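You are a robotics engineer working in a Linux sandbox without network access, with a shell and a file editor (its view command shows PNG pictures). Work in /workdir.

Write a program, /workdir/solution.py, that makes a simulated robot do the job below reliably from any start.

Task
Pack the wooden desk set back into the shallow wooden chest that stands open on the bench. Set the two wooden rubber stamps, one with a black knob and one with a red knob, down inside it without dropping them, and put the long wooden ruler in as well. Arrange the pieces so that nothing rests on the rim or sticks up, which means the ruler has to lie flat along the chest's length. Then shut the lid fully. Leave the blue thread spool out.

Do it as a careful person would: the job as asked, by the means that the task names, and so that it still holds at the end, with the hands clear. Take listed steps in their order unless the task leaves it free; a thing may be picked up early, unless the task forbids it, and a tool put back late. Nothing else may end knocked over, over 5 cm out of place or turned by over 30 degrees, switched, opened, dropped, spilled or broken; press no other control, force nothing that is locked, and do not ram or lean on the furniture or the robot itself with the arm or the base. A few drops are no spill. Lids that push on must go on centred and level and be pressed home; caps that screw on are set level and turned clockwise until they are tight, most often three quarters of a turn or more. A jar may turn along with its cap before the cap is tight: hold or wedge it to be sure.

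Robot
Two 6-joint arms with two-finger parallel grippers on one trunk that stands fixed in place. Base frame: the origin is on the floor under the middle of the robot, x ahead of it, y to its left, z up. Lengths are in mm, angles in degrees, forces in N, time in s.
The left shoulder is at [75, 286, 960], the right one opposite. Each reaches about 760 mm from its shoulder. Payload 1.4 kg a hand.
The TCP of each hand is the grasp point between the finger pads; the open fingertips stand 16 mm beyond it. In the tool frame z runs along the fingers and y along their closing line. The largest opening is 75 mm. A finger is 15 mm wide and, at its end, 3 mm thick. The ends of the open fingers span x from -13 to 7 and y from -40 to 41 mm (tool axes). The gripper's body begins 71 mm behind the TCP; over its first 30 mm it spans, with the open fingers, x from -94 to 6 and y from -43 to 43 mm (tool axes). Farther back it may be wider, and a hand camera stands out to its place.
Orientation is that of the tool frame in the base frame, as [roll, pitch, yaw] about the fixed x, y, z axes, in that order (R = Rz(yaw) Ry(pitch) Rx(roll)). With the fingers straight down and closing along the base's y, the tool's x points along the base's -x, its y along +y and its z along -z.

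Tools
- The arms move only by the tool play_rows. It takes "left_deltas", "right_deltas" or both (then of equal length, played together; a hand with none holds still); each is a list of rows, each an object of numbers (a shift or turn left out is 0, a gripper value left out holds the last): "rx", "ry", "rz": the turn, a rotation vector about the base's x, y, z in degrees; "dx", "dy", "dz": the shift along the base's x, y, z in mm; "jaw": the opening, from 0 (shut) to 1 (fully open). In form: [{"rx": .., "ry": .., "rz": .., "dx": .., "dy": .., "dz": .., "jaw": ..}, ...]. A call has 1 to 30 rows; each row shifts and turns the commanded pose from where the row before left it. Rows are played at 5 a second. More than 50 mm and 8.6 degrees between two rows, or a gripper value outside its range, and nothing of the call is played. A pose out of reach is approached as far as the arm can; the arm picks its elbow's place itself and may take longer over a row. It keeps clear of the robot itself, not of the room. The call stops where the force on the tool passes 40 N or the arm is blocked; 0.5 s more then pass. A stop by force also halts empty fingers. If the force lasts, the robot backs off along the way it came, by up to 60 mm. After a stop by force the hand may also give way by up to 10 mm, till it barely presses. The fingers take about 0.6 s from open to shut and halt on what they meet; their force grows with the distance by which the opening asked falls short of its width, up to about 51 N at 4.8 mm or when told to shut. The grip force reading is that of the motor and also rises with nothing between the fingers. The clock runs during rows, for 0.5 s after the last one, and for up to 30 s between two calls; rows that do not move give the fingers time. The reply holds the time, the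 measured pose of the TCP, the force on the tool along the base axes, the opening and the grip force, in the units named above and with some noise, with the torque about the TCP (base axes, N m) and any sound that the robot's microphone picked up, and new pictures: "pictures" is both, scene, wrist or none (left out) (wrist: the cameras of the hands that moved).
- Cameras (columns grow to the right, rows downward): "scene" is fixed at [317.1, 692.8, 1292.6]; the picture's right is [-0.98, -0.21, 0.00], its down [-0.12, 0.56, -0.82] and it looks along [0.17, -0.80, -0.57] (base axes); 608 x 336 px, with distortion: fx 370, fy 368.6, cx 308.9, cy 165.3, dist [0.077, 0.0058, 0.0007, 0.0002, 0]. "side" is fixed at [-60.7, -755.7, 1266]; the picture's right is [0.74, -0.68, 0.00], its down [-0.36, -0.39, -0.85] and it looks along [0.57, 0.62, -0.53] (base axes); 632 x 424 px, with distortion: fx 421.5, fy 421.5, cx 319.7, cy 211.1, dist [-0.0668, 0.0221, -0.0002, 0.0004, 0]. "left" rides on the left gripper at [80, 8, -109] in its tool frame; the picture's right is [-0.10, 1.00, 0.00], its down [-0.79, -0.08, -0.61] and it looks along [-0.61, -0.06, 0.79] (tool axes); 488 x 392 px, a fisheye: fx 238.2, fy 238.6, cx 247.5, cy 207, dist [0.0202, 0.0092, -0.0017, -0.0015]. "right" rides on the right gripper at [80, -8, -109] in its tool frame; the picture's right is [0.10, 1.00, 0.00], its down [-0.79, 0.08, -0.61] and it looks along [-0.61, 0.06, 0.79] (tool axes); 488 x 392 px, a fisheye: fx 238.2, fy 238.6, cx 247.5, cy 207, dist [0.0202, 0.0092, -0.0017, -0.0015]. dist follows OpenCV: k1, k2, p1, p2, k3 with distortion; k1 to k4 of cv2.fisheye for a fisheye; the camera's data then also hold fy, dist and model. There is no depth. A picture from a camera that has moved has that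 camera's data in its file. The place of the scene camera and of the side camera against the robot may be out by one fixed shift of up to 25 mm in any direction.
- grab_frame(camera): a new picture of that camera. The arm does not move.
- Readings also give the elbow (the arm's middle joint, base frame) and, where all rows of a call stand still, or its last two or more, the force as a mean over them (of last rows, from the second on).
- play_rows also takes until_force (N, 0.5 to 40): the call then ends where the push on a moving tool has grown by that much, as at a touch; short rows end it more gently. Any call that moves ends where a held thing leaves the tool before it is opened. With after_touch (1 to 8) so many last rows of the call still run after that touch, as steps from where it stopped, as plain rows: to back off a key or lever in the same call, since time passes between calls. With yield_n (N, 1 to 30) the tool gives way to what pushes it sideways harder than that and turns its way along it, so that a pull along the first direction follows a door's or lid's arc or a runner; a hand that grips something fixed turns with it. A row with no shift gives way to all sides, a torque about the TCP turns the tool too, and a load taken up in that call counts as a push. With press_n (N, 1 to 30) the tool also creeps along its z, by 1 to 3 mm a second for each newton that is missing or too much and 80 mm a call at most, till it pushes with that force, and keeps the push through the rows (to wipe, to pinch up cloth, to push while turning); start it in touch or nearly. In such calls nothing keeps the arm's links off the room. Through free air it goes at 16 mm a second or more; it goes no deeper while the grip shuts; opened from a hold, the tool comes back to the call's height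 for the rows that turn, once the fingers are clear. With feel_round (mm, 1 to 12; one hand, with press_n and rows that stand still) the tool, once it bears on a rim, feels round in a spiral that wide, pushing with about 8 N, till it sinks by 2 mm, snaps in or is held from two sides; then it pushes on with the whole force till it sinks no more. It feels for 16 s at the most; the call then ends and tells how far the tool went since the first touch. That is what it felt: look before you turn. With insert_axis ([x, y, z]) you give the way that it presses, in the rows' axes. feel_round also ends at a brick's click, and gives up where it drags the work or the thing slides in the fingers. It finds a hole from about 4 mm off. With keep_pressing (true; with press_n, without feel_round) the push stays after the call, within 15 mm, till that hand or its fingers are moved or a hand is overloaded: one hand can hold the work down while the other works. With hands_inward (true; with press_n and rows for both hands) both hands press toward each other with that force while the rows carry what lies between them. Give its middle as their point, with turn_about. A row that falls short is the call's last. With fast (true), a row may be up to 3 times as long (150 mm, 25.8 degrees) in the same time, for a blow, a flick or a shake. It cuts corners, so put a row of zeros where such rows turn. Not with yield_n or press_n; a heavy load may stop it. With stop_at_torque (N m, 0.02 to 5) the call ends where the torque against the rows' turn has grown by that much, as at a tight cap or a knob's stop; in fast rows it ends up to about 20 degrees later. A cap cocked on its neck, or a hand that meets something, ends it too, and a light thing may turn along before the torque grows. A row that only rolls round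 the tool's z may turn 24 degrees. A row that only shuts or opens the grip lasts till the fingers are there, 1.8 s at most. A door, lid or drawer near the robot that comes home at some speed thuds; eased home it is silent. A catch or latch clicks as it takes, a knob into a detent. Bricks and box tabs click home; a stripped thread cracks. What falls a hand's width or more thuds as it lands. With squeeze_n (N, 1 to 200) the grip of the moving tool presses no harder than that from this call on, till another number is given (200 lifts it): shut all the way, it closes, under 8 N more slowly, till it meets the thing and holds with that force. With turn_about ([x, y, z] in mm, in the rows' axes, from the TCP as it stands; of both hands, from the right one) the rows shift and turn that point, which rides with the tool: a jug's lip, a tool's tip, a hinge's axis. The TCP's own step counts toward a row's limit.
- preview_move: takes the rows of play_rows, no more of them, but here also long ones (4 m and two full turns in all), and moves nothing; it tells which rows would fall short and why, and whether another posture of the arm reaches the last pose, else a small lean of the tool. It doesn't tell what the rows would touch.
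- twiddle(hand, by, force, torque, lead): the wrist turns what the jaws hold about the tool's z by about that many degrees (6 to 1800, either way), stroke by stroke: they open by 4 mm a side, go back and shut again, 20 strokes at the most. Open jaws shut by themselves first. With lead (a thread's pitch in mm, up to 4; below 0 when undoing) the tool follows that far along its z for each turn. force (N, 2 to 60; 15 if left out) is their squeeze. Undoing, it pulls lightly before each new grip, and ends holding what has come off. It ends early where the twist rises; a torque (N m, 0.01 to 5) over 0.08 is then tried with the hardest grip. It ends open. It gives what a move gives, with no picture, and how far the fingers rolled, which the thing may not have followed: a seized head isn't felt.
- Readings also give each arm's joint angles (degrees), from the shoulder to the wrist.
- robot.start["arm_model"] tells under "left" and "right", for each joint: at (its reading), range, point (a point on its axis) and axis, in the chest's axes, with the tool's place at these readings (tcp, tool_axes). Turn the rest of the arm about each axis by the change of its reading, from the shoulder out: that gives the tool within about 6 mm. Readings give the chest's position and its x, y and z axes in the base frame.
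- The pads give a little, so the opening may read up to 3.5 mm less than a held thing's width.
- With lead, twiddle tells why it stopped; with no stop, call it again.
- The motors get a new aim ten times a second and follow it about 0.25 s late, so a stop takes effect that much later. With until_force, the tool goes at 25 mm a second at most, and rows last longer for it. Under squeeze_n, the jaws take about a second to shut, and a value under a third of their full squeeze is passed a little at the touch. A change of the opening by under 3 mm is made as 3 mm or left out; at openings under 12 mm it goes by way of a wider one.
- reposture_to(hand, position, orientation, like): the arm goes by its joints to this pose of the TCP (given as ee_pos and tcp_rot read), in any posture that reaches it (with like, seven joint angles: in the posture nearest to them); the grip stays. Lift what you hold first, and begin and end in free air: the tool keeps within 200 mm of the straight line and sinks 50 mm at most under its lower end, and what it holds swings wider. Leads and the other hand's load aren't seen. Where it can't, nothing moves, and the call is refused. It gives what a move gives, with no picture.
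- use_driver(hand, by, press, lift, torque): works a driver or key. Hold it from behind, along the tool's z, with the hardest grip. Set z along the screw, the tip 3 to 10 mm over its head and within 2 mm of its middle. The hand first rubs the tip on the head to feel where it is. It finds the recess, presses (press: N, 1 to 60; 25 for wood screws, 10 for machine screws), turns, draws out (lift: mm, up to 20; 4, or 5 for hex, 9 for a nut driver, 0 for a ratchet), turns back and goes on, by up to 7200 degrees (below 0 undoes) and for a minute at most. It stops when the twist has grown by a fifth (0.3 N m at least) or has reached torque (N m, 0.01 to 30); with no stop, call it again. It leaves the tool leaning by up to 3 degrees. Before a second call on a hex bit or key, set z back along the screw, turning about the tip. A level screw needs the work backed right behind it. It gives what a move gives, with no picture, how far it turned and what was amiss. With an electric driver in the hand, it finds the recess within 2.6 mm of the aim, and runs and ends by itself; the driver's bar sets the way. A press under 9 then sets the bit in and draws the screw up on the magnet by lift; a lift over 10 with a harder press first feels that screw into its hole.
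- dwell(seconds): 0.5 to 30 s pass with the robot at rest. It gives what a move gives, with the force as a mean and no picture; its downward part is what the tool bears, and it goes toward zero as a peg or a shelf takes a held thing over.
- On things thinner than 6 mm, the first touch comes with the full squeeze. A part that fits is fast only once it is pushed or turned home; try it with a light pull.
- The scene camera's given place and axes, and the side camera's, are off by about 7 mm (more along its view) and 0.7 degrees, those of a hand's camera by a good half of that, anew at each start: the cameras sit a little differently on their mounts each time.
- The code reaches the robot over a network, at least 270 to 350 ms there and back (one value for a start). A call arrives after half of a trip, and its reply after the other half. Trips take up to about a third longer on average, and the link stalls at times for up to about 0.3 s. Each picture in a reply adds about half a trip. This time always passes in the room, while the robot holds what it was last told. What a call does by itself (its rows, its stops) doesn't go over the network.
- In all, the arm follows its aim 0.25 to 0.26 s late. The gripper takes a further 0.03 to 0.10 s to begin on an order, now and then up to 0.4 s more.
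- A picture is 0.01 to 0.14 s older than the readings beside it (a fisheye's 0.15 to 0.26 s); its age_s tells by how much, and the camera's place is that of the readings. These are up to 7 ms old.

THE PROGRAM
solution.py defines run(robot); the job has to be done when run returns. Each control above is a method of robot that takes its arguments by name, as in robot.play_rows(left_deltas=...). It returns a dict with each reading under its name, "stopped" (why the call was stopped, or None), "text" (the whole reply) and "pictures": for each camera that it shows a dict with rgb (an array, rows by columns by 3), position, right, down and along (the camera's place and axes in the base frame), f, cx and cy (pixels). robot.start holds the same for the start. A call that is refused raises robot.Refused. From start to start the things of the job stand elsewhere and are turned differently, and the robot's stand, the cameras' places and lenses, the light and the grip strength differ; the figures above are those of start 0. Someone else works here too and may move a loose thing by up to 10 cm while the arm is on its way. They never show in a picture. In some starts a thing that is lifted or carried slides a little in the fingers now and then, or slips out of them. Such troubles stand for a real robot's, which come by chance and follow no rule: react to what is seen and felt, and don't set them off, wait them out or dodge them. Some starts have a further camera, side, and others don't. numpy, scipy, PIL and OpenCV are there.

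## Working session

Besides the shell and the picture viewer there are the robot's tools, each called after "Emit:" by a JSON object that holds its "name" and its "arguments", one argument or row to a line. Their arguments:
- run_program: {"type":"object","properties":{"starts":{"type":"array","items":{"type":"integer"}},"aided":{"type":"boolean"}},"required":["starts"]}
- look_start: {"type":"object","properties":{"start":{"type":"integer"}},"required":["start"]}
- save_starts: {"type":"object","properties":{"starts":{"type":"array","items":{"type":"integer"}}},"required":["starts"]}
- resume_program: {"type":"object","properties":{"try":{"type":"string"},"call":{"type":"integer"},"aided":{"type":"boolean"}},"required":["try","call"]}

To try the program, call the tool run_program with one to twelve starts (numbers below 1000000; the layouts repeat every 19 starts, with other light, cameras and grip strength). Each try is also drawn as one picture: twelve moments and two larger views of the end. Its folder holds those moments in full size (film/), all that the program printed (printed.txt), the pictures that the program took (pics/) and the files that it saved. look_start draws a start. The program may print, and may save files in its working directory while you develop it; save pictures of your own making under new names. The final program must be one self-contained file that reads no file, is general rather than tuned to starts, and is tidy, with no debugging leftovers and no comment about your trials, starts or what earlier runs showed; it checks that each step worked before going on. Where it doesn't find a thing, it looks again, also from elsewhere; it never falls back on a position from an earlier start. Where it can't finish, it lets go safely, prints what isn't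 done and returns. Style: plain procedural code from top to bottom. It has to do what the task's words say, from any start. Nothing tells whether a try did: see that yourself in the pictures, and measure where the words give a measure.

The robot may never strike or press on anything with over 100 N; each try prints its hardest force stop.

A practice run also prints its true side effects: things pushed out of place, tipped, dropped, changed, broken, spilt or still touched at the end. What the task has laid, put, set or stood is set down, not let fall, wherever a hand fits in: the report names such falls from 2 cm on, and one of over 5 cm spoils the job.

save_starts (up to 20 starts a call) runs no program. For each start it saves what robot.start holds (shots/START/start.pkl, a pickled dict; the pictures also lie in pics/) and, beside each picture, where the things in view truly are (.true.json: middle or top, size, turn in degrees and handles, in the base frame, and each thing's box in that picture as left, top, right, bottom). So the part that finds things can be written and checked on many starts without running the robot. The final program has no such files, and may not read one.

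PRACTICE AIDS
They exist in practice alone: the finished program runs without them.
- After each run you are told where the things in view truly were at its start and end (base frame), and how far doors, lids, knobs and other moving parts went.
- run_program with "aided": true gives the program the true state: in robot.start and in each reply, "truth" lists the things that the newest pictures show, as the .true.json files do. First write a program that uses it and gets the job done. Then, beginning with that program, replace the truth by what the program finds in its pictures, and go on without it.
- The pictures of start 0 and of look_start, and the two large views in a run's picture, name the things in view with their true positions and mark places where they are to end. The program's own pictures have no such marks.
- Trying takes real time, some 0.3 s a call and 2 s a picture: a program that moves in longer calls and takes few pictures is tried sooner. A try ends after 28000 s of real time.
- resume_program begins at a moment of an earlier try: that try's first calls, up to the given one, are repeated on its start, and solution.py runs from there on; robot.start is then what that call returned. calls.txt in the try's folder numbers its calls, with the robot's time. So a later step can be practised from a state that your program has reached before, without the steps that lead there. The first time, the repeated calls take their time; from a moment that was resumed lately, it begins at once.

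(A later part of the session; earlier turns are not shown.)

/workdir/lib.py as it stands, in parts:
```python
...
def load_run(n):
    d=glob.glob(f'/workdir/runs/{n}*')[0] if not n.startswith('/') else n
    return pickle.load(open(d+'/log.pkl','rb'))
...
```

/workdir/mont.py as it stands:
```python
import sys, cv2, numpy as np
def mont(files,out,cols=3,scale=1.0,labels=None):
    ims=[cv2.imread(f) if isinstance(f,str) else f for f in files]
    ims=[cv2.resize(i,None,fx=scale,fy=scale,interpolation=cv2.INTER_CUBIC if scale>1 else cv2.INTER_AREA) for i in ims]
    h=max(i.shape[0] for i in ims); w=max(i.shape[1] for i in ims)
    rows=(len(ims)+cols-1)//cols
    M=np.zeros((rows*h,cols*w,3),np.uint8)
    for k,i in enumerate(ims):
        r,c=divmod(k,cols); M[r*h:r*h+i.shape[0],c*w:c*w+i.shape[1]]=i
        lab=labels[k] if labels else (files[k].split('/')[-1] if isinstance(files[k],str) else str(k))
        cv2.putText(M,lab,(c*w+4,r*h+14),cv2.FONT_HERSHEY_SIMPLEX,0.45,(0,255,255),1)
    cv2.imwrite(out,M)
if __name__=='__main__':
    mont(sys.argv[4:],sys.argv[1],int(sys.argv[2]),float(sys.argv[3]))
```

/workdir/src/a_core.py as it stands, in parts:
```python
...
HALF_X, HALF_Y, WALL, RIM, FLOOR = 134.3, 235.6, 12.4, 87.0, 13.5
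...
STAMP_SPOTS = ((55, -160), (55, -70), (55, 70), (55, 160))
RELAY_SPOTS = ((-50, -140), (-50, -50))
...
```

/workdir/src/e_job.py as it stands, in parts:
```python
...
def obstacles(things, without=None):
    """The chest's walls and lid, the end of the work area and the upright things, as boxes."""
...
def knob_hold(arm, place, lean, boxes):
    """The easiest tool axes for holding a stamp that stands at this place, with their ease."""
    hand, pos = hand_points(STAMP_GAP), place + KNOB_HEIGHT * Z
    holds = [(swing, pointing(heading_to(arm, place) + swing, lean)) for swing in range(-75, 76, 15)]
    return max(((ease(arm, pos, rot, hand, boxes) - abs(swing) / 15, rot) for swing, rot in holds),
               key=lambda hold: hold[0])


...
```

Emit:
{"name": "run_program", "arguments": {
  "starts": [105,106,107,108,109,110,111,112,113,114,115,116],
  "aided": true
}}

```text
start 105: the program ran to its end; ended at 476 s after 266 calls; force stops 0; side effects: none; picture: runs/014_start105/film.png
truly, at the start (base frame, mm): rubber stamp middle [440.0, -140.0, 492.0], turned -90.0 degrees; silverware chest top [540.0, 185.0, 468.0], turned -90.0 degrees; rubber stamp middle [440.0, -260.0, 492.0], turned -90.0 degrees; ruler middle [540.0, -240.0, 456.0], turned -90.0 degrees; silverware chest lid middle [693.0, 185.0, 681.0], turned to 92.0 degrees (shut 0.0, open 92.0)
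truly, at the end (base frame, mm): rubber stamp middle [597.0, 251.0, 504.0], turned -66.0 degrees; silverware chest top [540.0, 185.0, 468.0], turned -90.0 degrees; rubber stamp middle [594.0, 344.0, 504.0], turned -37.0 degrees; ruler middle [522.0, 140.0, 468.0], turned -89.0 degrees; silverware chest lid middle [540.0, 185.0, 555.0], turned to -0.0 degrees (shut 0.0, open 92.0)
truly, parts that move: silverware chest lid turns from 0 (shut) to 92 (open) degrees: 92 at the start, -0 to 92 on the way, -0 at the end; box corner sash lock turns from 0 (shut) to 80 (open) degrees: -0 at the start, -0 to -0 on the way, -0 at the end
Done: the stamps and the ruler are in the chest, and its lid is shut.
t 476.1 calls 266 looks 52 ['[161 281.5] MOVED ruler [   0. -425.] [  -5. -403.] -88.0', '[162 283.2] MOVED ruler [  -5. -403.] [ -35. -403.] -86.0', '[174 305.1] MOVED ruler [ -35. -403.] [ -20. -400.] -84.0', '[175 306.7] MOVED ruler [ -20. -400.] [ -40. -404.] -89.0', '[260 459.8] HEARD heard: thud']

start 106: the program ran to its end; ended at 38 s after 17 calls; force stops 0; side effects: none; picture: runs/014_start106/film.png
truly, at the start (base frame, mm): rubber stamp middle [440.0, -140.0, 492.0], turned -90.0 degrees; silverware chest top [540.0, 185.0, 468.0], turned -90.0 degrees; rubber stamp middle [440.0, -260.0, 492.0], turned -90.0 degrees; ruler middle [540.0, -240.0, 456.0], turned -90.0 degrees; silverware chest lid middle [693.0, 185.0, 681.0], turned to 92.0 degrees (shut 0.0, open 92.0)
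truly, at the end (base frame, mm): rubber stamp middle [440.0, -140.0, 492.0], turned -90.0 degrees; silverware chest top [540.0, 185.0, 468.0], turned -90.0 degrees; rubber stamp middle [440.0, -260.0, 492.0], turned -90.0 degrees; ruler middle [540.0, -240.0, 456.0], turned -90.0 degrees; silverware chest lid middle [693.0, 185.0, 681.0], turned to 92.0 degrees (shut 0.0, open 92.0)
truly, parts that move: silverware chest lid turns from 0 (shut) to 92 (open) degrees: 92 at the start, 92 to 92 on the way, 92 at the end
Not done: the black stamp is out of reach; the lid is not shut.
t 37.9 calls 17 looks 7 []

start 107: the program ran to its end; ended at 261 s after 140 calls; force stops 0; side effects: none; picture: runs/014_start107/film.png
truly, at the start (base frame, mm): rubber stamp middle [340.0, -240.0, 492.0], turned -90.0 degrees; silverware chest top [440.0, 85.0, 468.0], turned -90.0 degrees; rubber stamp middle [340.0, -360.0, 492.0], turned -90.0 degrees; ruler middle [440.0, -340.0, 456.0], turned -90.0 degrees; silverware chest lid middle [593.0, 85.0, 681.0], turned to 92.0 degrees (shut 0.0, open 92.0)
truly, at the end (base frame, mm): rubber stamp middle [495.0, 12.0, 504.0], turned -36.0 degrees; silverware chest top [440.0, 85.0, 468.0], turned -90.0 degrees; rubber stamp middle [492.0, -77.0, 504.0], turned 25.0 degrees; ruler middle [383.0, 39.0, 468.0], turned -89.0 degrees; silverware chest lid middle [440.0, 85.0, 555.0], turned to -0.0 degrees (shut 0.0, open 92.0)
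truly, parts that move: silverware chest lid turns from 0 (shut) to 92 (open) degrees: 92 at the start, -0 to 92 on the way, -0 at the end; box corner sash lock turns from 0 (shut) to 80 (open) degrees: -0 at the start, -0 to -0 on the way, -0 at the end
Done: the stamps and the ruler are in the chest, and its lid is shut.
t 261.0 calls 140 looks 24 ['[134 244.2] HEARD heard: thud']

start 108: the program ran to its end; ended at 211 s after 117 calls; force stops 0; side effects: none; picture: runs/014_start108/film.png
truly, at the start (base frame, mm): rubber stamp middle [440.0, -240.0, 492.0], turned -90.0 degrees; silverware chest top [540.0, 85.0, 468.0], turned -90.0 degrees; rubber stamp middle [440.0, -360.0, 492.0], turned -90.0 degrees; ruler middle [540.0, -340.0, 456.0], turned -90.0 degrees; silverware chest lid middle [693.0, 85.0, 681.0], turned to 92.0 degrees (shut 0.0, open 92.0)
truly, at the end (base frame, mm): rubber stamp middle [601.0, 151.0, 504.0], turned -60.0 degrees; silverware chest top [540.0, 85.0, 468.0], turned -90.0 degrees; rubber stamp middle [600.0, 242.0, 504.0], turned -93.0 degrees; ruler middle [540.0, -340.0, 456.0], turned -90.0 degrees; silverware chest lid middle [693.0, 85.0, 681.0], turned to 92.0 degrees (shut 0.0, open 92.0)
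truly, parts that move: silverware chest lid turns from 0 (shut) to 92 (open) degrees: 92 at the start, 92 to 92 on the way, 92 at the end
Not done: the ruler cannot be brought into the chest; the lid is not shut.
t 211.2 calls 117 looks 27 []

start 109: the program ran to its end; ended at 409 s after 229 calls; force stops 0; side effects: none; picture: runs/014_start109/film.png
truly, at the start (base frame, mm): rubber stamp middle [440.0, -140.0, 492.0], turned -90.0 degrees; silverware chest top [540.0, 185.0, 468.0], turned -90.0 degrees; rubber stamp middle [440.0, -260.0, 492.0], turned -90.0 degrees; ruler middle [540.0, -240.0, 456.0], turned -90.0 degrees; silverware chest lid middle [693.0, 185.0, 681.0], turned to 92.0 degrees (shut 0.0, open 92.0)
truly, at the end (base frame, mm): rubber stamp middle [596.0, 255.0, 504.0], turned -64.0 degrees; silverware chest top [540.0, 185.0, 468.0], turned -90.0 degrees; rubber stamp middle [592.0, 340.0, 504.0], turned -64.0 degrees; ruler middle [519.0, 138.0, 468.0], turned -89.0 degrees; silverware chest lid middle [540.0, 185.0, 555.0], turned to -0.0 degrees (shut 0.0, open 92.0)
truly, parts that move: silverware chest lid turns from 0 (shut) to 92 (open) degrees: 92 at the start, -0 to 92 on the way, -0 at the end; box corner sash lock turns from 0 (shut) to 80 (open) degrees: -0 at the start, -0 to -0 on the way, -0 at the end
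Done: the stamps and the ruler are in the chest, and its lid is shut.
t 409.3 calls 229 looks 41 ['[145 257.5] MOVED ruler [   0. -425.] [   4. -400.] -86.0', '[146 259.3] MOVED ruler [   4. -400.] [ -30. -399.] -86.0', '[159 286.9] MOVED ruler [ -22. -398.] [ -41. -397.] -86.0', '[223 392.8] HEARD heard: thud']

start 110: the program ran to its end; ended at 246 s after 137 calls; force stops 0; side effects: none; picture: runs/014_start110/film.png
truly, at the start (base frame, mm): rubber stamp middle [340.0, -240.0, 492.0], turned -90.0 degrees; silverware chest top [440.0, 85.0, 468.0], turned -90.0 degrees; rubber stamp middle [340.0, -360.0, 492.0], turned -90.0 degrees; ruler middle [440.0, -340.0, 456.0], turned -90.0 degrees; silverware chest lid middle [593.0, 85.0, 681.0], turned to 92.0 degrees (shut 0.0, open 92.0)
truly, at the end (base frame, mm): rubber stamp middle [500.0, 13.0, 504.0], turned -95.0 degrees; silverware chest top [440.0, 85.0, 468.0], turned -90.0 degrees; rubber stamp middle [500.0, -74.0, 504.0], turned 41.0 degrees; ruler middle [385.0, 37.0, 468.0], turned -90.0 degrees; silverware chest lid middle [440.0, 85.0, 555.0], turned to -0.0 degrees (shut 0.0, open 92.0)
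truly, parts that move: silverware chest lid turns from 0 (shut) to 92 (open) degrees: 92 at the start, -0 to 92 on the way, -0 at the end; box corner sash lock turns from 0 (shut) to 80 (open) degrees: -0 at the start, -0 to -0 on the way, -0 at the end
Done: the stamps and the ruler are in the chest, and its lid is shut.
t 245.6 calls 137 looks 24 []

start 111: the program ran to its end; ended at 244 s after 140 calls; force stops 0; side effects: none; picture: runs/014_start111/film.png
truly, at the start (base frame, mm): rubber stamp middle [340.0, -240.0, 492.0], turned -90.0 degrees; silverware chest top [440.0, 85.0, 468.0], turned -90.0 degrees; rubber stamp middle [340.0, -360.0, 492.0], turned -90.0 degrees; ruler middle [440.0, -340.0, 456.0], turned -90.0 degrees; silverware chest lid middle [593.0, 85.0, 681.0], turned to 92.0 degrees (shut 0.0, open 92.0)
truly, at the end (base frame, mm): rubber stamp middle [497.0, 15.0, 504.0], turned -95.0 degrees; silverware chest top [440.0, 85.0, 468.0], turned -90.0 degrees; rubber stamp middle [499.0, -79.0, 504.0], turned 40.0 degrees; ruler middle [384.0, 35.0, 468.0], turned -90.0 degrees; silverware chest lid middle [440.0, 85.0, 555.0], turned to -0.0 degrees (shut 0.0, open 92.0)
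truly, parts that move: silverware chest lid turns from 0 (shut) to 92 (open) degrees: 92 at the start, -0 to 92 on the way, -0 at the end; box corner sash lock turns from 0 (shut) to 80 (open) degrees: -0 at the start, -0 to -0 on the way, -0 at the end
Done: the stamps and the ruler are in the chest, and its lid is shut.
t 243.5 calls 140 looks 24 []

start 112: the program ran to its end; ended at 408 s after 239 calls; force stops 0; side effects: none; picture: runs/014_start112/film.png
truly, at the start (base frame, mm): rubber stamp middle [440.0, -140.0, 492.0], turned -90.0 degrees; silverware chest top [540.0, 185.0, 468.0], turned -90.0 degrees; rubber stamp middle [440.0, -260.0, 492.0], turned -90.0 degrees; ruler middle [540.0, -240.0, 456.0], turned -90.0 degrees; silverware chest lid middle [693.0, 185.0, 681.0], turned to 92.0 degrees (shut 0.0, open 92.0)
truly, at the end (base frame, mm): rubber stamp middle [607.0, 253.0, 504.0], turned -59.0 degrees; silverware chest top [540.0, 185.0, 468.0], turned -90.0 degrees; rubber stamp middle [600.0, 112.0, 504.0], turned -60.0 degrees; ruler middle [511.0, 136.0, 468.0], turned -88.0 degrees; silverware chest lid middle [540.0, 185.0, 555.0], turned to -0.0 degrees (shut 0.0, open 92.0)
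truly, parts that move: silverware chest lid turns from 0 (shut) to 92 (open) degrees: 92 at the start, -0 to 92 on the way, -0 at the end; box corner sash lock turns from 0 (shut) to 80 (open) degrees: -0 at the start, -0 to -0 on the way, -0 at the end
Done: the stamps and the ruler are in the chest, and its lid is shut.
t 408.2 calls 239 looks 40 ['[41 70.6] TILT black 15', '[141 238.9] MOVED ruler [   0. -425.] [ -13. -401.] -90.0', '[142 240.5] MOVED ruler [ -13. -401.] [ -29. -403.] -89.0', '[156 267.8] MOVED ruler [ -25. -403.] [ -44. -401.] -88.0', '[233 391.8] HEARD heard: thud']

start 113: the program ran to its end; ended at 320 s after 181 calls; force stops 0; side effects: none; picture: runs/014_start113/film.png
truly, at the start (base frame, mm): rubber stamp middle [440.0, -240.0, 492.0], turned -90.0 degrees; silverware chest top [540.0, 85.0, 468.0], turned -90.0 degrees; rubber stamp middle [440.0, -360.0, 492.0], turned -90.0 degrees; ruler middle [540.0, -340.0, 456.0], turned -90.0 degrees; silverware chest lid middle [693.0, 85.0, 681.0], turned to 92.0 degrees (shut 0.0, open 92.0)
truly, at the end (base frame, mm): rubber stamp middle [598.0, -76.0, 504.0], turned -90.0 degrees; silverware chest top [540.0, 85.0, 468.0], turned -90.0 degrees; rubber stamp middle [596.0, 152.0, 504.0], turned -40.0 degrees; ruler middle [508.0, 35.0, 468.0], turned -90.0 degrees; silverware chest lid middle [540.0, 85.0, 555.0], turned to -0.0 degrees (shut 0.0, open 92.0)
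truly, parts that move: silverware chest lid turns from 0 (shut) to 92 (open) degrees: 92 at the start, -0 to 92 on the way, -0 at the end; box corner sash lock turns from 0 (shut) to 80 (open) degrees: -0 at the start, -0 to -0 on the way, -0 at the end
Done: the stamps and the ruler are in the chest, and its lid is shut.
t 319.5 calls 181 looks 32 ['[100 177.6] MOVED ruler [   0. -425.] [   6. -406.] -88.0', '[101 179.2] MOVED ruler [   6. -406.] [ -28. -401.] -90.0', '[116 208.4] MOVED ruler [ -21. -401.] [ -43. -398.] -90.0', '[175 303.5] HEARD heard: thud']

start 114: the program ran to its end; ended at 313 s after 180 calls; force stops 0; side effects: none; picture: runs/014_start114/film.png
truly, at the start (base frame, mm): rubber stamp middle [440.0, -240.0, 492.0], turned -90.0 degrees; silverware chest top [540.0, 85.0, 468.0], turned -90.0 degrees; rubber stamp middle [440.0, -360.0, 492.0], turned -90.0 degrees; ruler middle [540.0, -340.0, 456.0], turned -90.0 degrees; silverware chest lid middle [693.0, 85.0, 681.0], turned to 92.0 degrees (shut 0.0, open 92.0)
truly, at the end (base frame, mm): rubber stamp middle [599.0, -75.0, 504.0], turned -76.0 degrees; silverware chest top [540.0, 85.0, 468.0], turned -90.0 degrees; rubber stamp middle [600.0, 152.0, 504.0], turned -42.0 degrees; ruler middle [527.0, 39.0, 468.0], turned -88.0 degrees; silverware chest lid middle [540.0, 85.0, 555.0], turned to -0.0 degrees (shut 0.0, open 92.0)
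truly, parts that move: silverware chest lid turns from 0 (shut) to 92 (open) degrees: 92 at the start, -0 to 92 on the way, -0 at the end; box corner sash lock turns from 0 (shut) to 80 (open) degrees: -0 at the start, -0 to -0 on the way, -0 at the end
Done: the stamps and the ruler are in the chest, and its lid is shut.
t 312.9 calls 180 looks 33 ['[104 178.7] MOVED ruler [   0. -425.] [   7. -404.] -89.0', '[105 180.2] MOVED ruler [   7. -404.] [ -30. -399.] -88.0']

start 115: the program ran to its end; ended at 452 s after 267 calls; force stops 0; side effects: none; picture: runs/014_start115/film.png
truly, at the start (base frame, mm): rubber stamp middle [440.0, -140.0, 492.0], turned -90.0 degrees; silverware chest top [540.0, 185.0, 468.0], turned -90.0 degrees; rubber stamp middle [440.0, -260.0, 492.0], turned -90.0 degrees; ruler middle [540.0, -240.0, 456.0], turned -90.0 degrees; silverware chest lid middle [693.0, 185.0, 681.0], turned to 92.0 degrees (shut 0.0, open 92.0)
truly, at the end (base frame, mm): rubber stamp middle [604.0, 254.0, 504.0], turned -46.0 degrees; silverware chest top [540.0, 185.0, 468.0], turned -90.0 degrees; rubber stamp middle [602.0, 116.0, 504.0], turned -44.0 degrees; ruler middle [502.0, 136.0, 468.0], turned -90.0 degrees; silverware chest lid middle [540.0, 185.0, 555.0], turned to -0.0 degrees (shut 0.0, open 92.0)
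truly, parts that move: silverware chest lid turns from 0 (shut) to 92 (open) degrees: 92 at the start, -0 to 92 on the way, -0 at the end; box corner sash lock turns from 0 (shut) to 80 (open) degrees: -0 at the start, -0 to -0 on the way, -0 at the end
Done: the stamps and the ruler are in the chest, and its lid is shut.
t 451.6 calls 267 looks 47 ['[161 268.9] MOVED ruler [   0. -425.] [   6. -403.] -88.0', '[162 270.5] MOVED ruler [   6. -403.] [ -20. -403.] -87.0', '[260 434.5] HEARD heard: thud']

start 116: the program ran to its end; ended at 442 s after 245 calls; force stops 0; side effects: none; picture: runs/014_start116/film.png
truly, at the start (base frame, mm): rubber stamp middle [440.0, -140.0, 492.0], turned -90.0 degrees; silverware chest top [540.0, 185.0, 468.0], turned -90.0 degrees; rubber stamp middle [440.0, -260.0, 492.0], turned -90.0 degrees; ruler middle [540.0, -240.0, 456.0], turned -90.0 degrees; silverware chest lid middle [693.0, 185.0, 681.0], turned to 92.0 degrees (shut 0.0, open 92.0)
truly, at the end (base frame, mm): rubber stamp middle [599.0, 253.0, 504.0], turned -63.0 degrees; silverware chest top [540.0, 185.0, 468.0], turned -90.0 degrees; rubber stamp middle [597.0, 341.0, 504.0], turned -37.0 degrees; ruler middle [523.0, 137.0, 468.0], turned -89.0 degrees; silverware chest lid middle [540.0, 185.0, 555.0], turned to -0.0 degrees (shut 0.0, open 92.0)
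truly, parts that move: silverware chest lid turns from 0 (shut) to 92 (open) degrees: 92 at the start, -0 to 92 on the way, -0 at the end; box corner sash lock turns from 0 (shut) to 80 (open) degrees: -0 at the start, -0 to -0 on the way, -0 at the end
Done: the stamps and the ruler are in the chest, and its lid is shut.
t 442.0 calls 245 looks 47 ['[154 278.2] MOVED ruler [   0. -425.] [   6. -400.] -93.0', '[155 280.0] MOVED ruler [   6. -400.] [ -26. -399.] -93.0', '[239 425.1] HEARD heard: thud']
```

```bash
cd /workdir && cut -c1-200 runs/014_start106/trace.txt; echo; grep -v "    go" runs/014_start108/trace.txt | cut -c1-200
```

```text
[0 0] find_fingertips left 0.00/0.00 -> True 
[0 0] find_chest left 0.00/0.00 -> None 
[0 0] find_fingertips right 0.00/0.00 -> True 
[0 0] find_chest right 0.00/0.00 -> None 
[1 3.0]     go [-276.  -525.5  523. ] True calls 1 err [2.4 5.3 1.5] [-0.3 -0.4 -0.2]
[2 5.6]     go [-60. 120. 330.] True calls 1 err [-1.4  2.6  3.4] [0.5 0.1 0.1]
[2 5.6]     go [-60. 120. 330.] True calls 0 err [-1.4  2.6  3.4] [0.5 0.1 0.1]
[3 6.7]   look#0 left [-69.3 115.5 333.7] q 0.72 inn [-8.  -7.1  0.3] gap 74.9 bl(-100,-325,0 y-90 t0) re(-100,-445,0 y-90 t0) ru(0,-425,0 y-90 t0) lid 92.0
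[4 9.2]     go [-60. 200. 250.] True calls 1 err [ 5.3 -4.9  1.3] [ 0.1 -0.1  0.3]
[4 9.2]     go [-60. 200. 250.] True calls 0 err [ 5.3 -4.9  1.3] [ 0.1 -0.1  0.3]
[5 10.3]   look#1 left [-54.9 198.7 248.3] q 0.72 inn [-0.2  3.6 -3. ] gap 74.9 bl(-100,-325,0 y-90 t0) re(-100,-445,0 y-90 t0) ru(0,-425,0 y-90 t0) lid 92.0
[6 13.0]     go [-50. 150. 220.] True calls 1 err [-3.8  0.6 -5.3] [-0.6  0.1 -0.8]
[6 13.0]     go [-50. 150. 220.] True calls 0 err [-3.8  0.6 -5.3] [-0.6  0.1 -0.8]
[7 14.1]   look#2 left [-54.1 151.3 213.8] q 0.75 inn [-0.3  0.7 -0.9] gap 74.9 bl(-100,-325,0 y-90 t0) re(-100,-445,0 y-90 t0) ru(0,-425,0 y-90 t0) lid 92.0
[8 17.2]     go [-262.1  149.1  525.9] True calls 1 err [-1.7 -0.5 -3.8] [0.1 0.3 0.3]
[9 20.6]     go [ -91.5 -144.6  330. ] True calls 1 err [-3.3 -4.2  2.7] [ 0.6  0.6 -0. ]
[9 20.6]     go [ -91.5 -144.6  330. ] True calls 0 err [-3.3 -4.2  2.7] [ 0.6  0.6 -0. ]
[10 21.7]   look#3 right [-101.  -141.3  334.2] q 0.67 inn [-6.2  7.6  1.5] gap 74.9 bl(-100,-325,0 y-90 t0) re(-100,-445,0 y-90 t0) ru(0,-425,0 y-90 t0) lid 92.0
[11 24.4]     go [ -77.1 -210.3  250. ] True calls 1 err [ 0.9 -0.  -0.3] [-0.7 -1.   0.4]
[11 24.4]     go [ -77.1 -210.3  250. ] True calls 0 err [ 0.9 -0.  -0.3] [-0.7 -1.   0.4]
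[12 25.4]   look#4 right [ -75.3 -210.3  250.5] q 0.72 inn [0.9 0.  0.8] gap 74.9 bl(-100,-325,0 y-90 t0) re(-100,-445,0 y-90 t0) ru(0,-425,0 y-90 t0) lid 92.0
[13 28.1]     go [ -50. -150.  220.] True calls 1 err [-0.8 -2.4 -0.9] [0.7 0.7 0.6]
[13 28.1]     go [ -50. -150.  220.] True calls 0 err [-0.8 -2.4 -0.9] [0.7 0.7 0.6]
[14 29.1]   look#5 right [ -52.1 -152.8  219.1] q 0.67 inn [-1.3 -0.5 -0. ] gap 74.9 bl(-100,-325,0 y-90 t0) re(-100,-445,0 y-90 t0) ru(0,-425,0 y-90 t0) lid 92.0
[15 31.8]     go [ -60. -400.  210.] True calls 1 err [-5.3 -0.6 -8.4] [-0.1  0.9 -0.2]
[15 31.8]     go [ -60. -400.  210.] True calls 0 err [-5.3 -0.6 -8.4] [-0.1  0.9 -0.2]
[16 32.9]   look#6 right [ -56.7 -398.8  202.9] q 0.76 inn [8.7 1.8 1.3] gap 74.9 bl(-100,-325,0 y-90 t0) re(-100,-445,0 y-90 t0) ru(0,-425,0 y-90 t0) lid 92.0
[16 32.9] find_stamp right 0.70/0.56 black None -> [-100.8 -332.4    0.8] 
[16 32.9] find_stamp right 0.78/0.57 red None -> [ -99.3 -451.2    0.6] 
[16 32.9] find_ruler right 1.20/0.57 None -> [  -1.  -432.2    0.    90.3] 
[17 37.9]     go [-262.4 -526.7  525.2] True calls 1 err [ 0.5  6.2 -1. ] [-0.3 -0.2  0.2]
[17 37.9] END bl(-100,-325,0 y-90 t0) re(-100,-445,0 y-90 t0) ru(0,-425,0 y-90 t0) lid 92.0

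[0 0] find_fingertips left 0.00/0.00 -> True 
[0 0] find_chest left 0.00/0.00 -> None 
[0 0] find_fingertips right 0.00/0.00 -> True 
[0 0] find_chest right 0.00/0.00 -> None 
[3 6.5]   look#0 left [-58.  115.9 334.9] q 0.82 inn [ 4.9 -5.3  0.3] gap 75.0 bl(-100,-325,0 y-90 t0) re(-100,-445,0 y-90 t0) ru(0,-425,0 y-90 t0) lid 92.0
[5 10.0]   look#1 left [-52.4 198.6 254.2] q 0.69 inn [0.3 1.1 0.7] gap 75.0 bl(-100,-325,0 y-90 t0) re(-100,-445,0 y-90 t0) ru(0,-425,0 y-90 t0) lid 92.0
[7 13.8]   look#2 left [-51.6 150.1 218.1] q 0.76 inn [-0.8  0.2 -0.1] gap 75.0 bl(-100,-325,0 y-90 t0) re(-100,-445,0 y-90 t0) ru(0,-425,0 y-90 t0) lid 92.0
[10 21.3]   look#3 right [ -76.1 -135.2  334.5] q 0.70 inn [ 3.2 -3.1 -1. ] gap 75.0 bl(-100,-325,0 y-90 t0) re(-100,-445,0 y-90 t0) ru(0,-425,0 y-90 t0) lid 92.0
[12 25.0]   look#4 right [ -56.3 -197.   252.3] q 0.68 inn [ 1.6  0.5 -0.3] gap 75.0 bl(-100,-325,0 y-90 t0) re(-100,-445,0 y-90 t0) ru(0,-425,0 y-90 t0) lid 92.0
[14 28.8]   look#5 right [ -47.7 -152.3  221.4] q 0.64 inn [ 0.2 -1.  -0.4] gap 75.0 bl(-100,-325,0 y-90 t0) re(-100,-445,0 y-90 t0) ru(0,-425,0 y-90 t0) lid 92.0
[16 32.8]   look#6 right [ -64.  -399.3  206.5] q 0.80 inn [-0.6  1.3  0.4] gap 75.0 bl(-100,-325,0 y-90 t0) re(-100,-445,0 y-90 t0) ru(0,-425,0 y-90 t0) lid 92.0
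[16 32.8] find_stamp right 0.72/0.56 black None -> [-101.3 -329.2    1.4] 
[16 32.8] find_stamp right 0.79/0.60 red None -> [-101.4 -448.1    1.7] 
[16 32.8] find_ruler right 1.41/0.60 None -> [  -2.  -428.7    0.    90. ] 
[16 32.8] plan_stamp   black -> (right,R,[ -50.  -140.    13.5],R) 
[21 41.6]   look#7 right [-103.2 -329.2  150.6] q 0.74 inn [-0.  -0.4  0.5] gap 56.1 bl(-100,-325,0 y-90 t0) re(-100,-445,0 y-90 t0) ru(0,-425,0 y-90 t0) lid 92.0
[21 41.6] find_stamp right 0.61/0.59 black [-101.3 -329.2    1.4] -> [-102.4 -327.2    2.1] 
[23 44.9]   look#8 right [-102.1 -328.3   98. ] q 0.75 inn [ 0.1 -0.2  0. ] gap 56.1 bl(-100,-325,0 y-90 t0) re(-100,-445,0 y-90 t0) ru(0,-425,0 y-90 t0) lid 92.0
[23 44.9] find_stamp right 0.65/0.63 black [-102.4 -327.2    2.1] -> [-102.8 -326.3    2.9] 
[25 47.8]   look#9 right [-102.3 -327.6   62.4] q 0.75 inn [ 0.3 -0.1 -0.2] gap 56.1 bl(-100,-325,0 y-90 t0) re(-100,-445,0 y-90 t0) ru(0,-425,0 y-90 t0) lid 92.0
[25 47.8] find_stamp right 0.68/0.67 black [-102.8 -326.3    2.9] -> [-103.3 -326.2    2.2] 
[27 51.9] pick_stamp right  black R -> True at [-100.6 -326.6   62. ] gap 27.9
[33 61.8]   look#10 right [ -50.2 -140.6  102. ] q 0.63 inn [ 0.  -0.3 -0.2] gap 27.9 bl(-50,-141,38 y-69 t1) re(-100,-445,0 y-90 t0) ru(0,-425,0 y-90 t0) lid 92.0
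[36 66.3] lower right 73.3 -> None at [ -40.5 -133.7   76. ] gap 27.7
[36 66.3] carry  right [ -50.  -140.    73.3] R ((0,0,30),(0,0,12)) -> None 
[39 71.2]   look#11 right [ -50.5 -140.7  166.1] q 0.62 inn [-0.  -0.3 -0.4] gap 55.6 bl(-51,-140,12 y-69 t0) re(-100,-445,0 y-90 t0) ru(0,-425,0 y-90 t0) lid 92.0
[39 71.2] find_stamp right 0.51/0.50 black [ -50.  -140.    13.5] -> [ -52.2 -138.7   16.1] 
[39 71.2] plan_stamp   black -> (left,R,[55.  70.  13.5],R) 
[45 85.1]   look#12 left [ -49.1 -136.7  162.6] q 0.77 inn [ 5.6  0.2 -0.5] gap 55.9 bl(-51,-140,12 y-69 t0) re(-100,-445,0 y-90 t0) ru(0,-425,0 y-90 t0) lid 92.0
[45 85.1] find_stamp left 0.40/0.58 black [ -52.2 -138.7   16.1] -> [ -51.1 -141.1   15.5] 
[48 89.4]   look#13 left [ -51.3 -140.   110.2] q 0.71 inn [ 0.9  0.2 -0.6] gap 55.9 bl(-51,-140,12 y-69 t0) re(-100,-445,0 y-90 t0) ru(0,-425,0 y-90 t0) lid 92.0
[48 89.4] find_stamp left 0.39/0.64 black [ -51.1 -141.1   15.5] -> [ -53.7 -140.    16.3] 
[50 92.4]   look#14 left [ -52.4 -140.    76.3] q 0.64 inn [ 0.6 -0.1 -0.2] gap 55.9 bl(-51,-140,12 y-69 t0) re(-100,-445,0 y-90 t0) ru(0,-425,0 y-90 t0) lid 92.0
[50 92.4] find_stamp left 0.38/0.74 black [ -53.7 -140.    16.3] -> [ -52.9 -140.6   15.4] 
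[52 96.7] pick_stamp left  black R -> True at [ -51.4 -142.2   76.7] gap 27.7
[59 107.6]   look#15 left [ 56.3  68.9 106.9] q 0.74 inn [ 0.6 -0.6  0.6] gap 27.7 bl(56,66,44 y-60 t0) re(-100,-445,0 y-90 t0) ru(0,-425,0 y-90 t0) lid 92.0
[62 112.2] lower left 74.8 -> None at [61.  68.3 74.3] gap 27.7
[62 112.2] carry  left [55.  70.  74.8] R ((0,0,30),(0,0,12)) -> None 
[65 118.1]   look#16 left [ 54.5  70.4 161.1] q 0.81 inn [-1.6 -0.1 -0.4] gap 55.9 bl(61,66,12 y-60 t0) re(-100,-445,0 y-90 t0) ru(0,-425,0 y-90 t0) lid 92.0
[65 118.1] find_stamp left 0.50/0.55 black [55.  70.  13.5] -> [59.3 70.  14.6] 
[65 118.1] plan_stamp   red -> (right,R,[ -50.  -140.    13.5],R) 
[71 130.2]   look#17 right [-102.6 -448.8  152.3] q 0.74 inn [-0.   0.   0.8] gap 55.6 bl(61,66,12 y-60 t0) re(-100,-445,0 y-90 t0) ru(0,-425,0 y-90 t0) lid 92.0
[71 130.2] find_stamp right 0.50/0.70 red [-101.4 -448.1    1.7] -> [-101.3 -449.9    1.1] 
[73 133.4]   look#18 right [ -99.5 -450.1   96.2] q 0.76 inn [ 0.1 -0.   0.3] gap 55.6 bl(61,66,12 y-60 t0) re(-100,-445,0 y-90 t0) ru(0,-425,0 y-90 t0) lid 92.0
[73 133.4] find_stamp right 0.67/0.74 red [-101.3 -449.9    1.1] -> [-101.4 -449.8    1.6] 
[75 136.4]   look#19 right [-101.3 -450.1   62.3] q 0.69 inn [-0.1 -0.1  0.2] gap 55.6 bl(61,66,12 y-60 t0) re(-100,-445,0 y-90 t0) ru(0,-425,0 y-90 t0) lid 92.0
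[75 136.4] find_stamp right 0.48/0.75 red [-101.4 -449.8    1.6] -> [-101.2 -449.5   -0.9] 
[77 140.6] pick_stamp right  red R -> True at [-100.3 -450.    62.7] gap 27.9
[83 151.0]   look#20 right [ -52.8 -141.9  105.3] q 0.60 inn [ 0.2 -0.3 -0. ] gap 27.9 bl(61,66,12 y-60 t0) re(-53,-142,40 y-126 t3) ru(0,-425,0 y-90 t0) lid 92.0
[85 154.7] lower right 77.1 -> None at [ -47.3 -138.6   76.4] gap 27.9
[85 154.7] carry  right [ -50.  -140.    77.1] R ((0,0,30),(0,0,12)) -> None 
[88 159.8]   look#21 right [ -47.6 -140.2  164.4] q 0.64 inn [ 0.1 -0.2 -0.3] gap 55.6 bl(61,66,12 y-60 t0) re(-48,-138,12 y-127 t0) ru(0,-425,0 y-90 t0) lid 92.0
[88 159.8] find_stamp right 0.48/0.66 red [ -50.  -140.    13.5] -> [ -48.1 -137.5   16.7] 
[88 159.8] plan_stamp   red -> (left,R,[ 55.  160.   13.5],R) 
[94 172.6]   look#22 left [ -48.5 -135.9  165.4] q 0.76 inn [-0.   0.  -0.1] gap 55.9 bl(61,66,12 y-60 t0) re(-48,-138,12 y-127 t0) ru(0,-425,0 y-90 t0) lid 92.0
[94 172.6] find_stamp left 0.45/0.67 red [ -48.1 -137.5   16.7] -> [ -47.5 -138.6   15.3] 
[96 175.8]   look#23 left [ -46.2 -139.8  111.4] q 0.72 inn [ 0.4 -0.2 -0.1] gap 55.9 bl(61,66,12 y-60 t0) re(-48,-138,12 y-127 t0) ru(0,-425,0 y-90 t0) lid 92.0
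[96 175.8] find_stamp left 0.69/0.76 red [ -47.5 -138.6   15.3] -> [ -50.6 -137.6   15.8] 
[101 181.9]   look#24 left [ -49.3 -139.3   76.1] q 0.63 inn [ 0.1 -0.2 -0.1] gap 55.9 bl(61,66,12 y-60 t0) re(-48,-138,12 y-127 t0) ru(0,-425,0 y-90 t0) lid 92.0
[101 181.9] find_stamp left 0.78/0.80 red [ -50.6 -137.6   15.8] -> [ -50.2 -138.    14.8] 
[103 186.4] pick_stamp left  red R -> True at [ -50.2 -138.    75. ] gap 27.9
[110 197.5]   look#25 left [ 56.1 159.8 104.5] q 0.68 inn [ 1.6 -0.6  0.2] gap 27.9 bl(61,66,12 y-60 t0) re(58,157,43 y-93 t1) ru(0,-425,0 y-90 t0) lid 92.0
[112 200.9] lower left 73.7 -> None at [ 58.2 160.3  73. ] gap 27.9
[112 200.9] carry  left [ 55.  160.   73.7] R ((0,0,30),(0,0,12)) -> None 
[115 206.7]   look#26 left [ 56.7 160.  162.2] q 0.72 inn [ 0.5 -0.5 -0.3] gap 56.3 bl(61,66,12 y-60 t0) re(60,157,12 y-93 t0) ru(0,-425,0 y-90 t0) lid 92.0
[115 206.7] find_stamp left 0.58/0.66 red [ 55.  160.   13.5] -> [ 57.2 159.1  15.4] 
[117 211.2] END bl(61,66,12 y-60 t0) re(60,157,12 y-93 t0) ru(0,-425,0 y-90 t0) lid 92.0
```

```bash
cd /workdir && cat > t40.py <<'E'
from lib import *
def arms_of(run,upto=None):
    L=load_run(run)['looks'][:upto]; arms={}
    for l in L: arms[l['arm']['side']]=l['arm']
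    return {k:arms[k] for k in ('left','right')}
if __name__=='__main__':
  for run in ['014_start106','014_start105','014_start109','014_start112','014_start115','014_start116','014_start108','014_start113']:
    arms=arms_of(run,7)
    things=dict(black=np.array([-100.8,-330,0]),red=np.array([-100.,-449,0]),spool=np.array([-100.,-565,0]),ruler=np.array([0,-428,0,90.]))
    print(run, arms['right']['errors'][:9], arms['right']['base'])
    boxes=obstacles(things,'black')
    for s,arm in arms.items():
        for lean in (20,28,35):
            print('  ',s,lean,'pick %.1f'%knob_hold(arm,things['black'],lean,boxes)[0],[round(knob_hold(arm,np.array([x,y,FLOOR]),lean,boxes)[0],1) for x,y in (*STAMP_SPOTS,*RELAY_SPOTS)])
E
python3 t40.py
```

```text
014_start106 [   0.1    0.1    0.1   -6.6   -0.5    0.7 -570.  -196.1 -450.4] [  60.  -300.1  959.9]
   left 20 pick -52.6 [np.float64(-60.9), np.float64(-26.5), np.float64(2.6), np.float64(3.7), 25.0, 25.0]
   left 28 pick -24.9 [np.float64(-32.6), np.float64(1.5), 25.0, np.float64(21.4), 25.0, 25.0]
   left 35 pick -3.9 [np.float64(-11.0), np.float64(22.7), 25.0, np.float64(22.6), 24.0, 25.0]
   right 20 pick 25.0 [np.float64(-116.5), np.float64(-164.4), np.float64(-253.1), np.float64(-317.2), np.float64(-45.1), np.float64(-100.7)]
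   right 28 pick 25.0 [np.float64(-87.8), np.float64(-135.3), np.float64(-223.3), np.float64(-287.0), np.float64(-17.2), np.float64(-72.2)]
   right 35 pick 25.0 [np.float64(-65.6), np.float64(-112.5), np.float64(-199.8), np.float64(-263.0), np.float64(3.8), np.float64(-50.2)]
014_start105 [  -0.2   -0.2    0.2    0.2    0.1   -0.5 -538.7 -186.6 -456.2] [  60.  -300.   960.1]
   left 20 pick -62.7 [np.float64(-71.8), np.float64(-37.5), np.float64(-8.2), np.float64(-6.6), np.float64(22.4), 25.0]
   left 28 pick -35.1 [np.float64(-43.6), np.float64(-9.7), np.float64(19.1), np.float64(20.7), 25.0, 25.0]
   left 35 pick -14.2 [np.float64(-22.0), np.float64(11.3), 25.0, np.float64(22.6), 24.0, 25.0]
   right 20 pick 25.0 [np.float64(-84.7), np.float64(-133.6), np.float64(-224.0), np.float64(-289.2), np.float64(-14.6), np.float64(-71.6)]
   right 28 pick 25.0 [np.float64(-56.1), np.float64(-104.5), np.float64(-194.2), np.float64(-259.1), np.float64(12.7), np.float64(-43.2)]
   right 35 pick 25.0 [np.float64(-34.1), np.float64(-81.9), np.float64(-170.8), np.float64(-235.1), 24.0, np.float64(-21.4)]
014_start109 [   0.1   -0.2    0.2    3.5    0.9   -0.7 -526.  -189.1 -455.3] [  59.9 -299.9  960. ]
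   left 20 pick -76.3 [np.float64(-90.2), np.float64(-57.0), np.float64(-28.9), np.float64(-27.5), np.float64(4.6), 25.0]
   left 28 pick -48.7 [np.float64(-61.9), np.float64(-29.2), np.float64(-1.5), np.float64(-0.1), 25.0, 25.0]
   left 35 pick -27.8 [np.float64(-40.3), np.float64(-8.0), np.float64(19.1), np.float64(20.4), np.float64(24.7), 25.0]
   right 20 pick 25.0 [np.float64(-75.9), np.float64(-125.7), np.float64(-217.5), np.float64(-283.4), np.float64(-7.2), np.float64(-65.2)]
   right 28 pick 25.0 [np.float64(-47.5), np.float64(-96.7), np.float64(-187.8), np.float64(-253.3), np.float64(20.0), np.float64(-36.8)]
   right 35 pick 25.0 [np.float64(-25.6), np.float64(-74.3), np.float64(-164.4), np.float64(-229.4), 24.0, np.float64(-15.2)]
014_start112 [  -0.8   -0.3    0.1    2.5   -0.1    3.7 -532.6 -187.6 -459.3] [  59.9 -300.   960. ]
   left 20 pick -55.6 [np.float64(-62.7), np.float64(-27.9), np.float64(1.8), np.float64(3.4), 25.0, 25.0]
   left 28 pick -28.0 [np.float64(-34.4), np.float64(-0.1), 25.0, np.float64(21.3), 25.0, 25.0]
   left 35 pick -7.1 [np.float64(-12.9), np.float64(20.8), 25.0, np.float64(22.6), 24.0, 25.0]
   right 20 pick 25.0 [np.float64(-79.3), np.float64(-128.7), np.float64(-219.8), np.float64(-285.5), np.float64(-9.7), np.float64(-67.2)]
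   right 28 pick 25.0 [np.float64(-50.7), np.float64(-99.6), np.float64(-190.0), np.float64(-255.3), np.float64(17.8), np.float64(-38.8)]
   right 35 pick 25.0 [np.float64(-28.6), np.float64(-76.9), np.float64(-166.5), np.float64(-231.3), 24.0, np.float64(-16.9)]
014_start115 [   0.4   -0.2    0.2    4.8    1.1    3.5 -521.2 -189.8 -460.8] [  60.1 -299.9  960. ]
   left 20 pick -50.4 [np.float64(-56.6), np.float64(-21.9), np.float64(7.6), np.float64(8.9), 25.0, 25.0]
   left 28 pick -22.8 [np.float64(-28.5), np.float64(5.8), 25.0, np.float64(21.4), 25.0, 25.0]
   left 35 pick -2.0 [np.float64(-7.0), 25.0, 25.0, np.float64(22.6), 24.0, 25.0]
   right 20 pick 25.0 [np.float64(-70.5), np.float64(-120.8), np.float64(-213.3), np.float64(-279.6), np.float64(-2.2), np.float64(-60.6)]
   right 28 pick 25.0 [np.float64(-42.0), np.float64(-91.7), np.float64(-183.5), np.float64(-249.4), 25.0, np.float64(-32.2)]
   right 35 pick 25.0 [np.float64(-20.0), np.float64(-69.1), np.float64(-160.0), np.float64(-225.4), 24.0, np.float64(-10.3)]
014_start116 [   0.4   -0.2    0.1   -0.8    2.3   -0.6 -543.7 -185.  -454.2] [  59.9 -300.   960.1]
   left 20 pick -61.8 [np.float64(-71.2), np.float64(-37.0), np.float64(-7.9), np.float64(-6.5), np.float64(23.2), 25.0]
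   left 28 pick -34.2 [np.float64(-43.0), np.float64(-9.2), np.float64(19.5), np.float64(20.9), 25.0, 25.0]
   left 35 pick -13.3 [np.float64(-21.4), np.float64(11.9), 25.0, np.float64(22.6), 24.0, 25.0]
   right 20 pick 25.0 [np.float64(-88.6), np.float64(-137.0), np.float64(-226.8), np.float64(-291.6), np.float64(-18.1), np.float64(-74.5)]
   right 28 pick 25.0 [np.float64(-60.0), np.float64(-107.9), np.float64(-197.0), np.float64(-261.5), np.float64(9.4), np.float64(-46.1)]
   right 35 pick 25.0 [np.float64(-38.1), np.float64(-85.4), np.float64(-173.6), np.float64(-237.6), 24.0, np.float64(-24.3)]
014_start108 [  -0.    -0.2    0.    -1.5   -0.4   -1.5 -546.7  -88.2 -454.5] [  59.9 -300.1  960.1]
   left 20 pick -128.3 [np.float64(-111.3), np.float64(-65.8), np.float64(-15.7), np.float64(0.5), np.float64(-21.8), 25.0]
   left 28 pick -99.8 [np.float64(-82.6), np.float64(-37.6), np.float64(11.6), np.float64(21.8), np.float64(5.6), 25.0]
   left 35 pick -77.9 [np.float64(-60.4), np.float64(-16.1), 25.0, np.float64(21.8), np.float64(22.5), 24.0]
   right 20 pick 25.0 [np.float64(-49.5), np.float64(-87.7), np.float64(-165.2), np.float64(-224.1), 25.0, np.float64(-16.3)]
   right 28 pick 25.0 [np.float64(-21.4), np.float64(-59.1), np.float64(-135.9), np.float64(-194.4), 25.0, np.float64(11.3)]
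   right 35 pick 25.0 [np.float64(-0.1), np.float64(-37.2), np.float64(-113.0), np.float64(-170.9), 25.0, 24.0]
014_start113 [   0.3   -0.2    0.3    2.4    1.6    1.8 -529.6  -86.3 -454.5] [  59.8 -300.   960. ]
   left 20 pick -126.4 [np.float64(-110.3), np.float64(-65.1), np.float64(-15.6), np.float64(0.2), np.float64(-20.5), 25.0]
   left 28 pick -97.9 [np.float64(-81.6), np.float64(-36.9), np.float64(11.7), np.float64(21.9), np.float64(6.9), 25.0]
   left 35 pick -76.0 [np.float64(-59.4), np.float64(-15.3), 25.0, np.float64(21.9), np.float64(23.8), 24.0]
   right 20 pick 25.0 [np.float64(-34.0), np.float64(-72.9), np.float64(-151.5), np.float64(-211.2), 25.0, np.float64(-2.8)]
   right 28 pick 25.0 [np.float64(-6.2), np.float64(-44.5), np.float64(-122.4), np.float64(-181.6), 25.0, np.float64(24.2)]
   right 35 pick 25.0 [np.float64(10.8), np.float64(-22.7), np.float64(-99.6), np.float64(-158.3), np.float64(24.5), 24.0]
```

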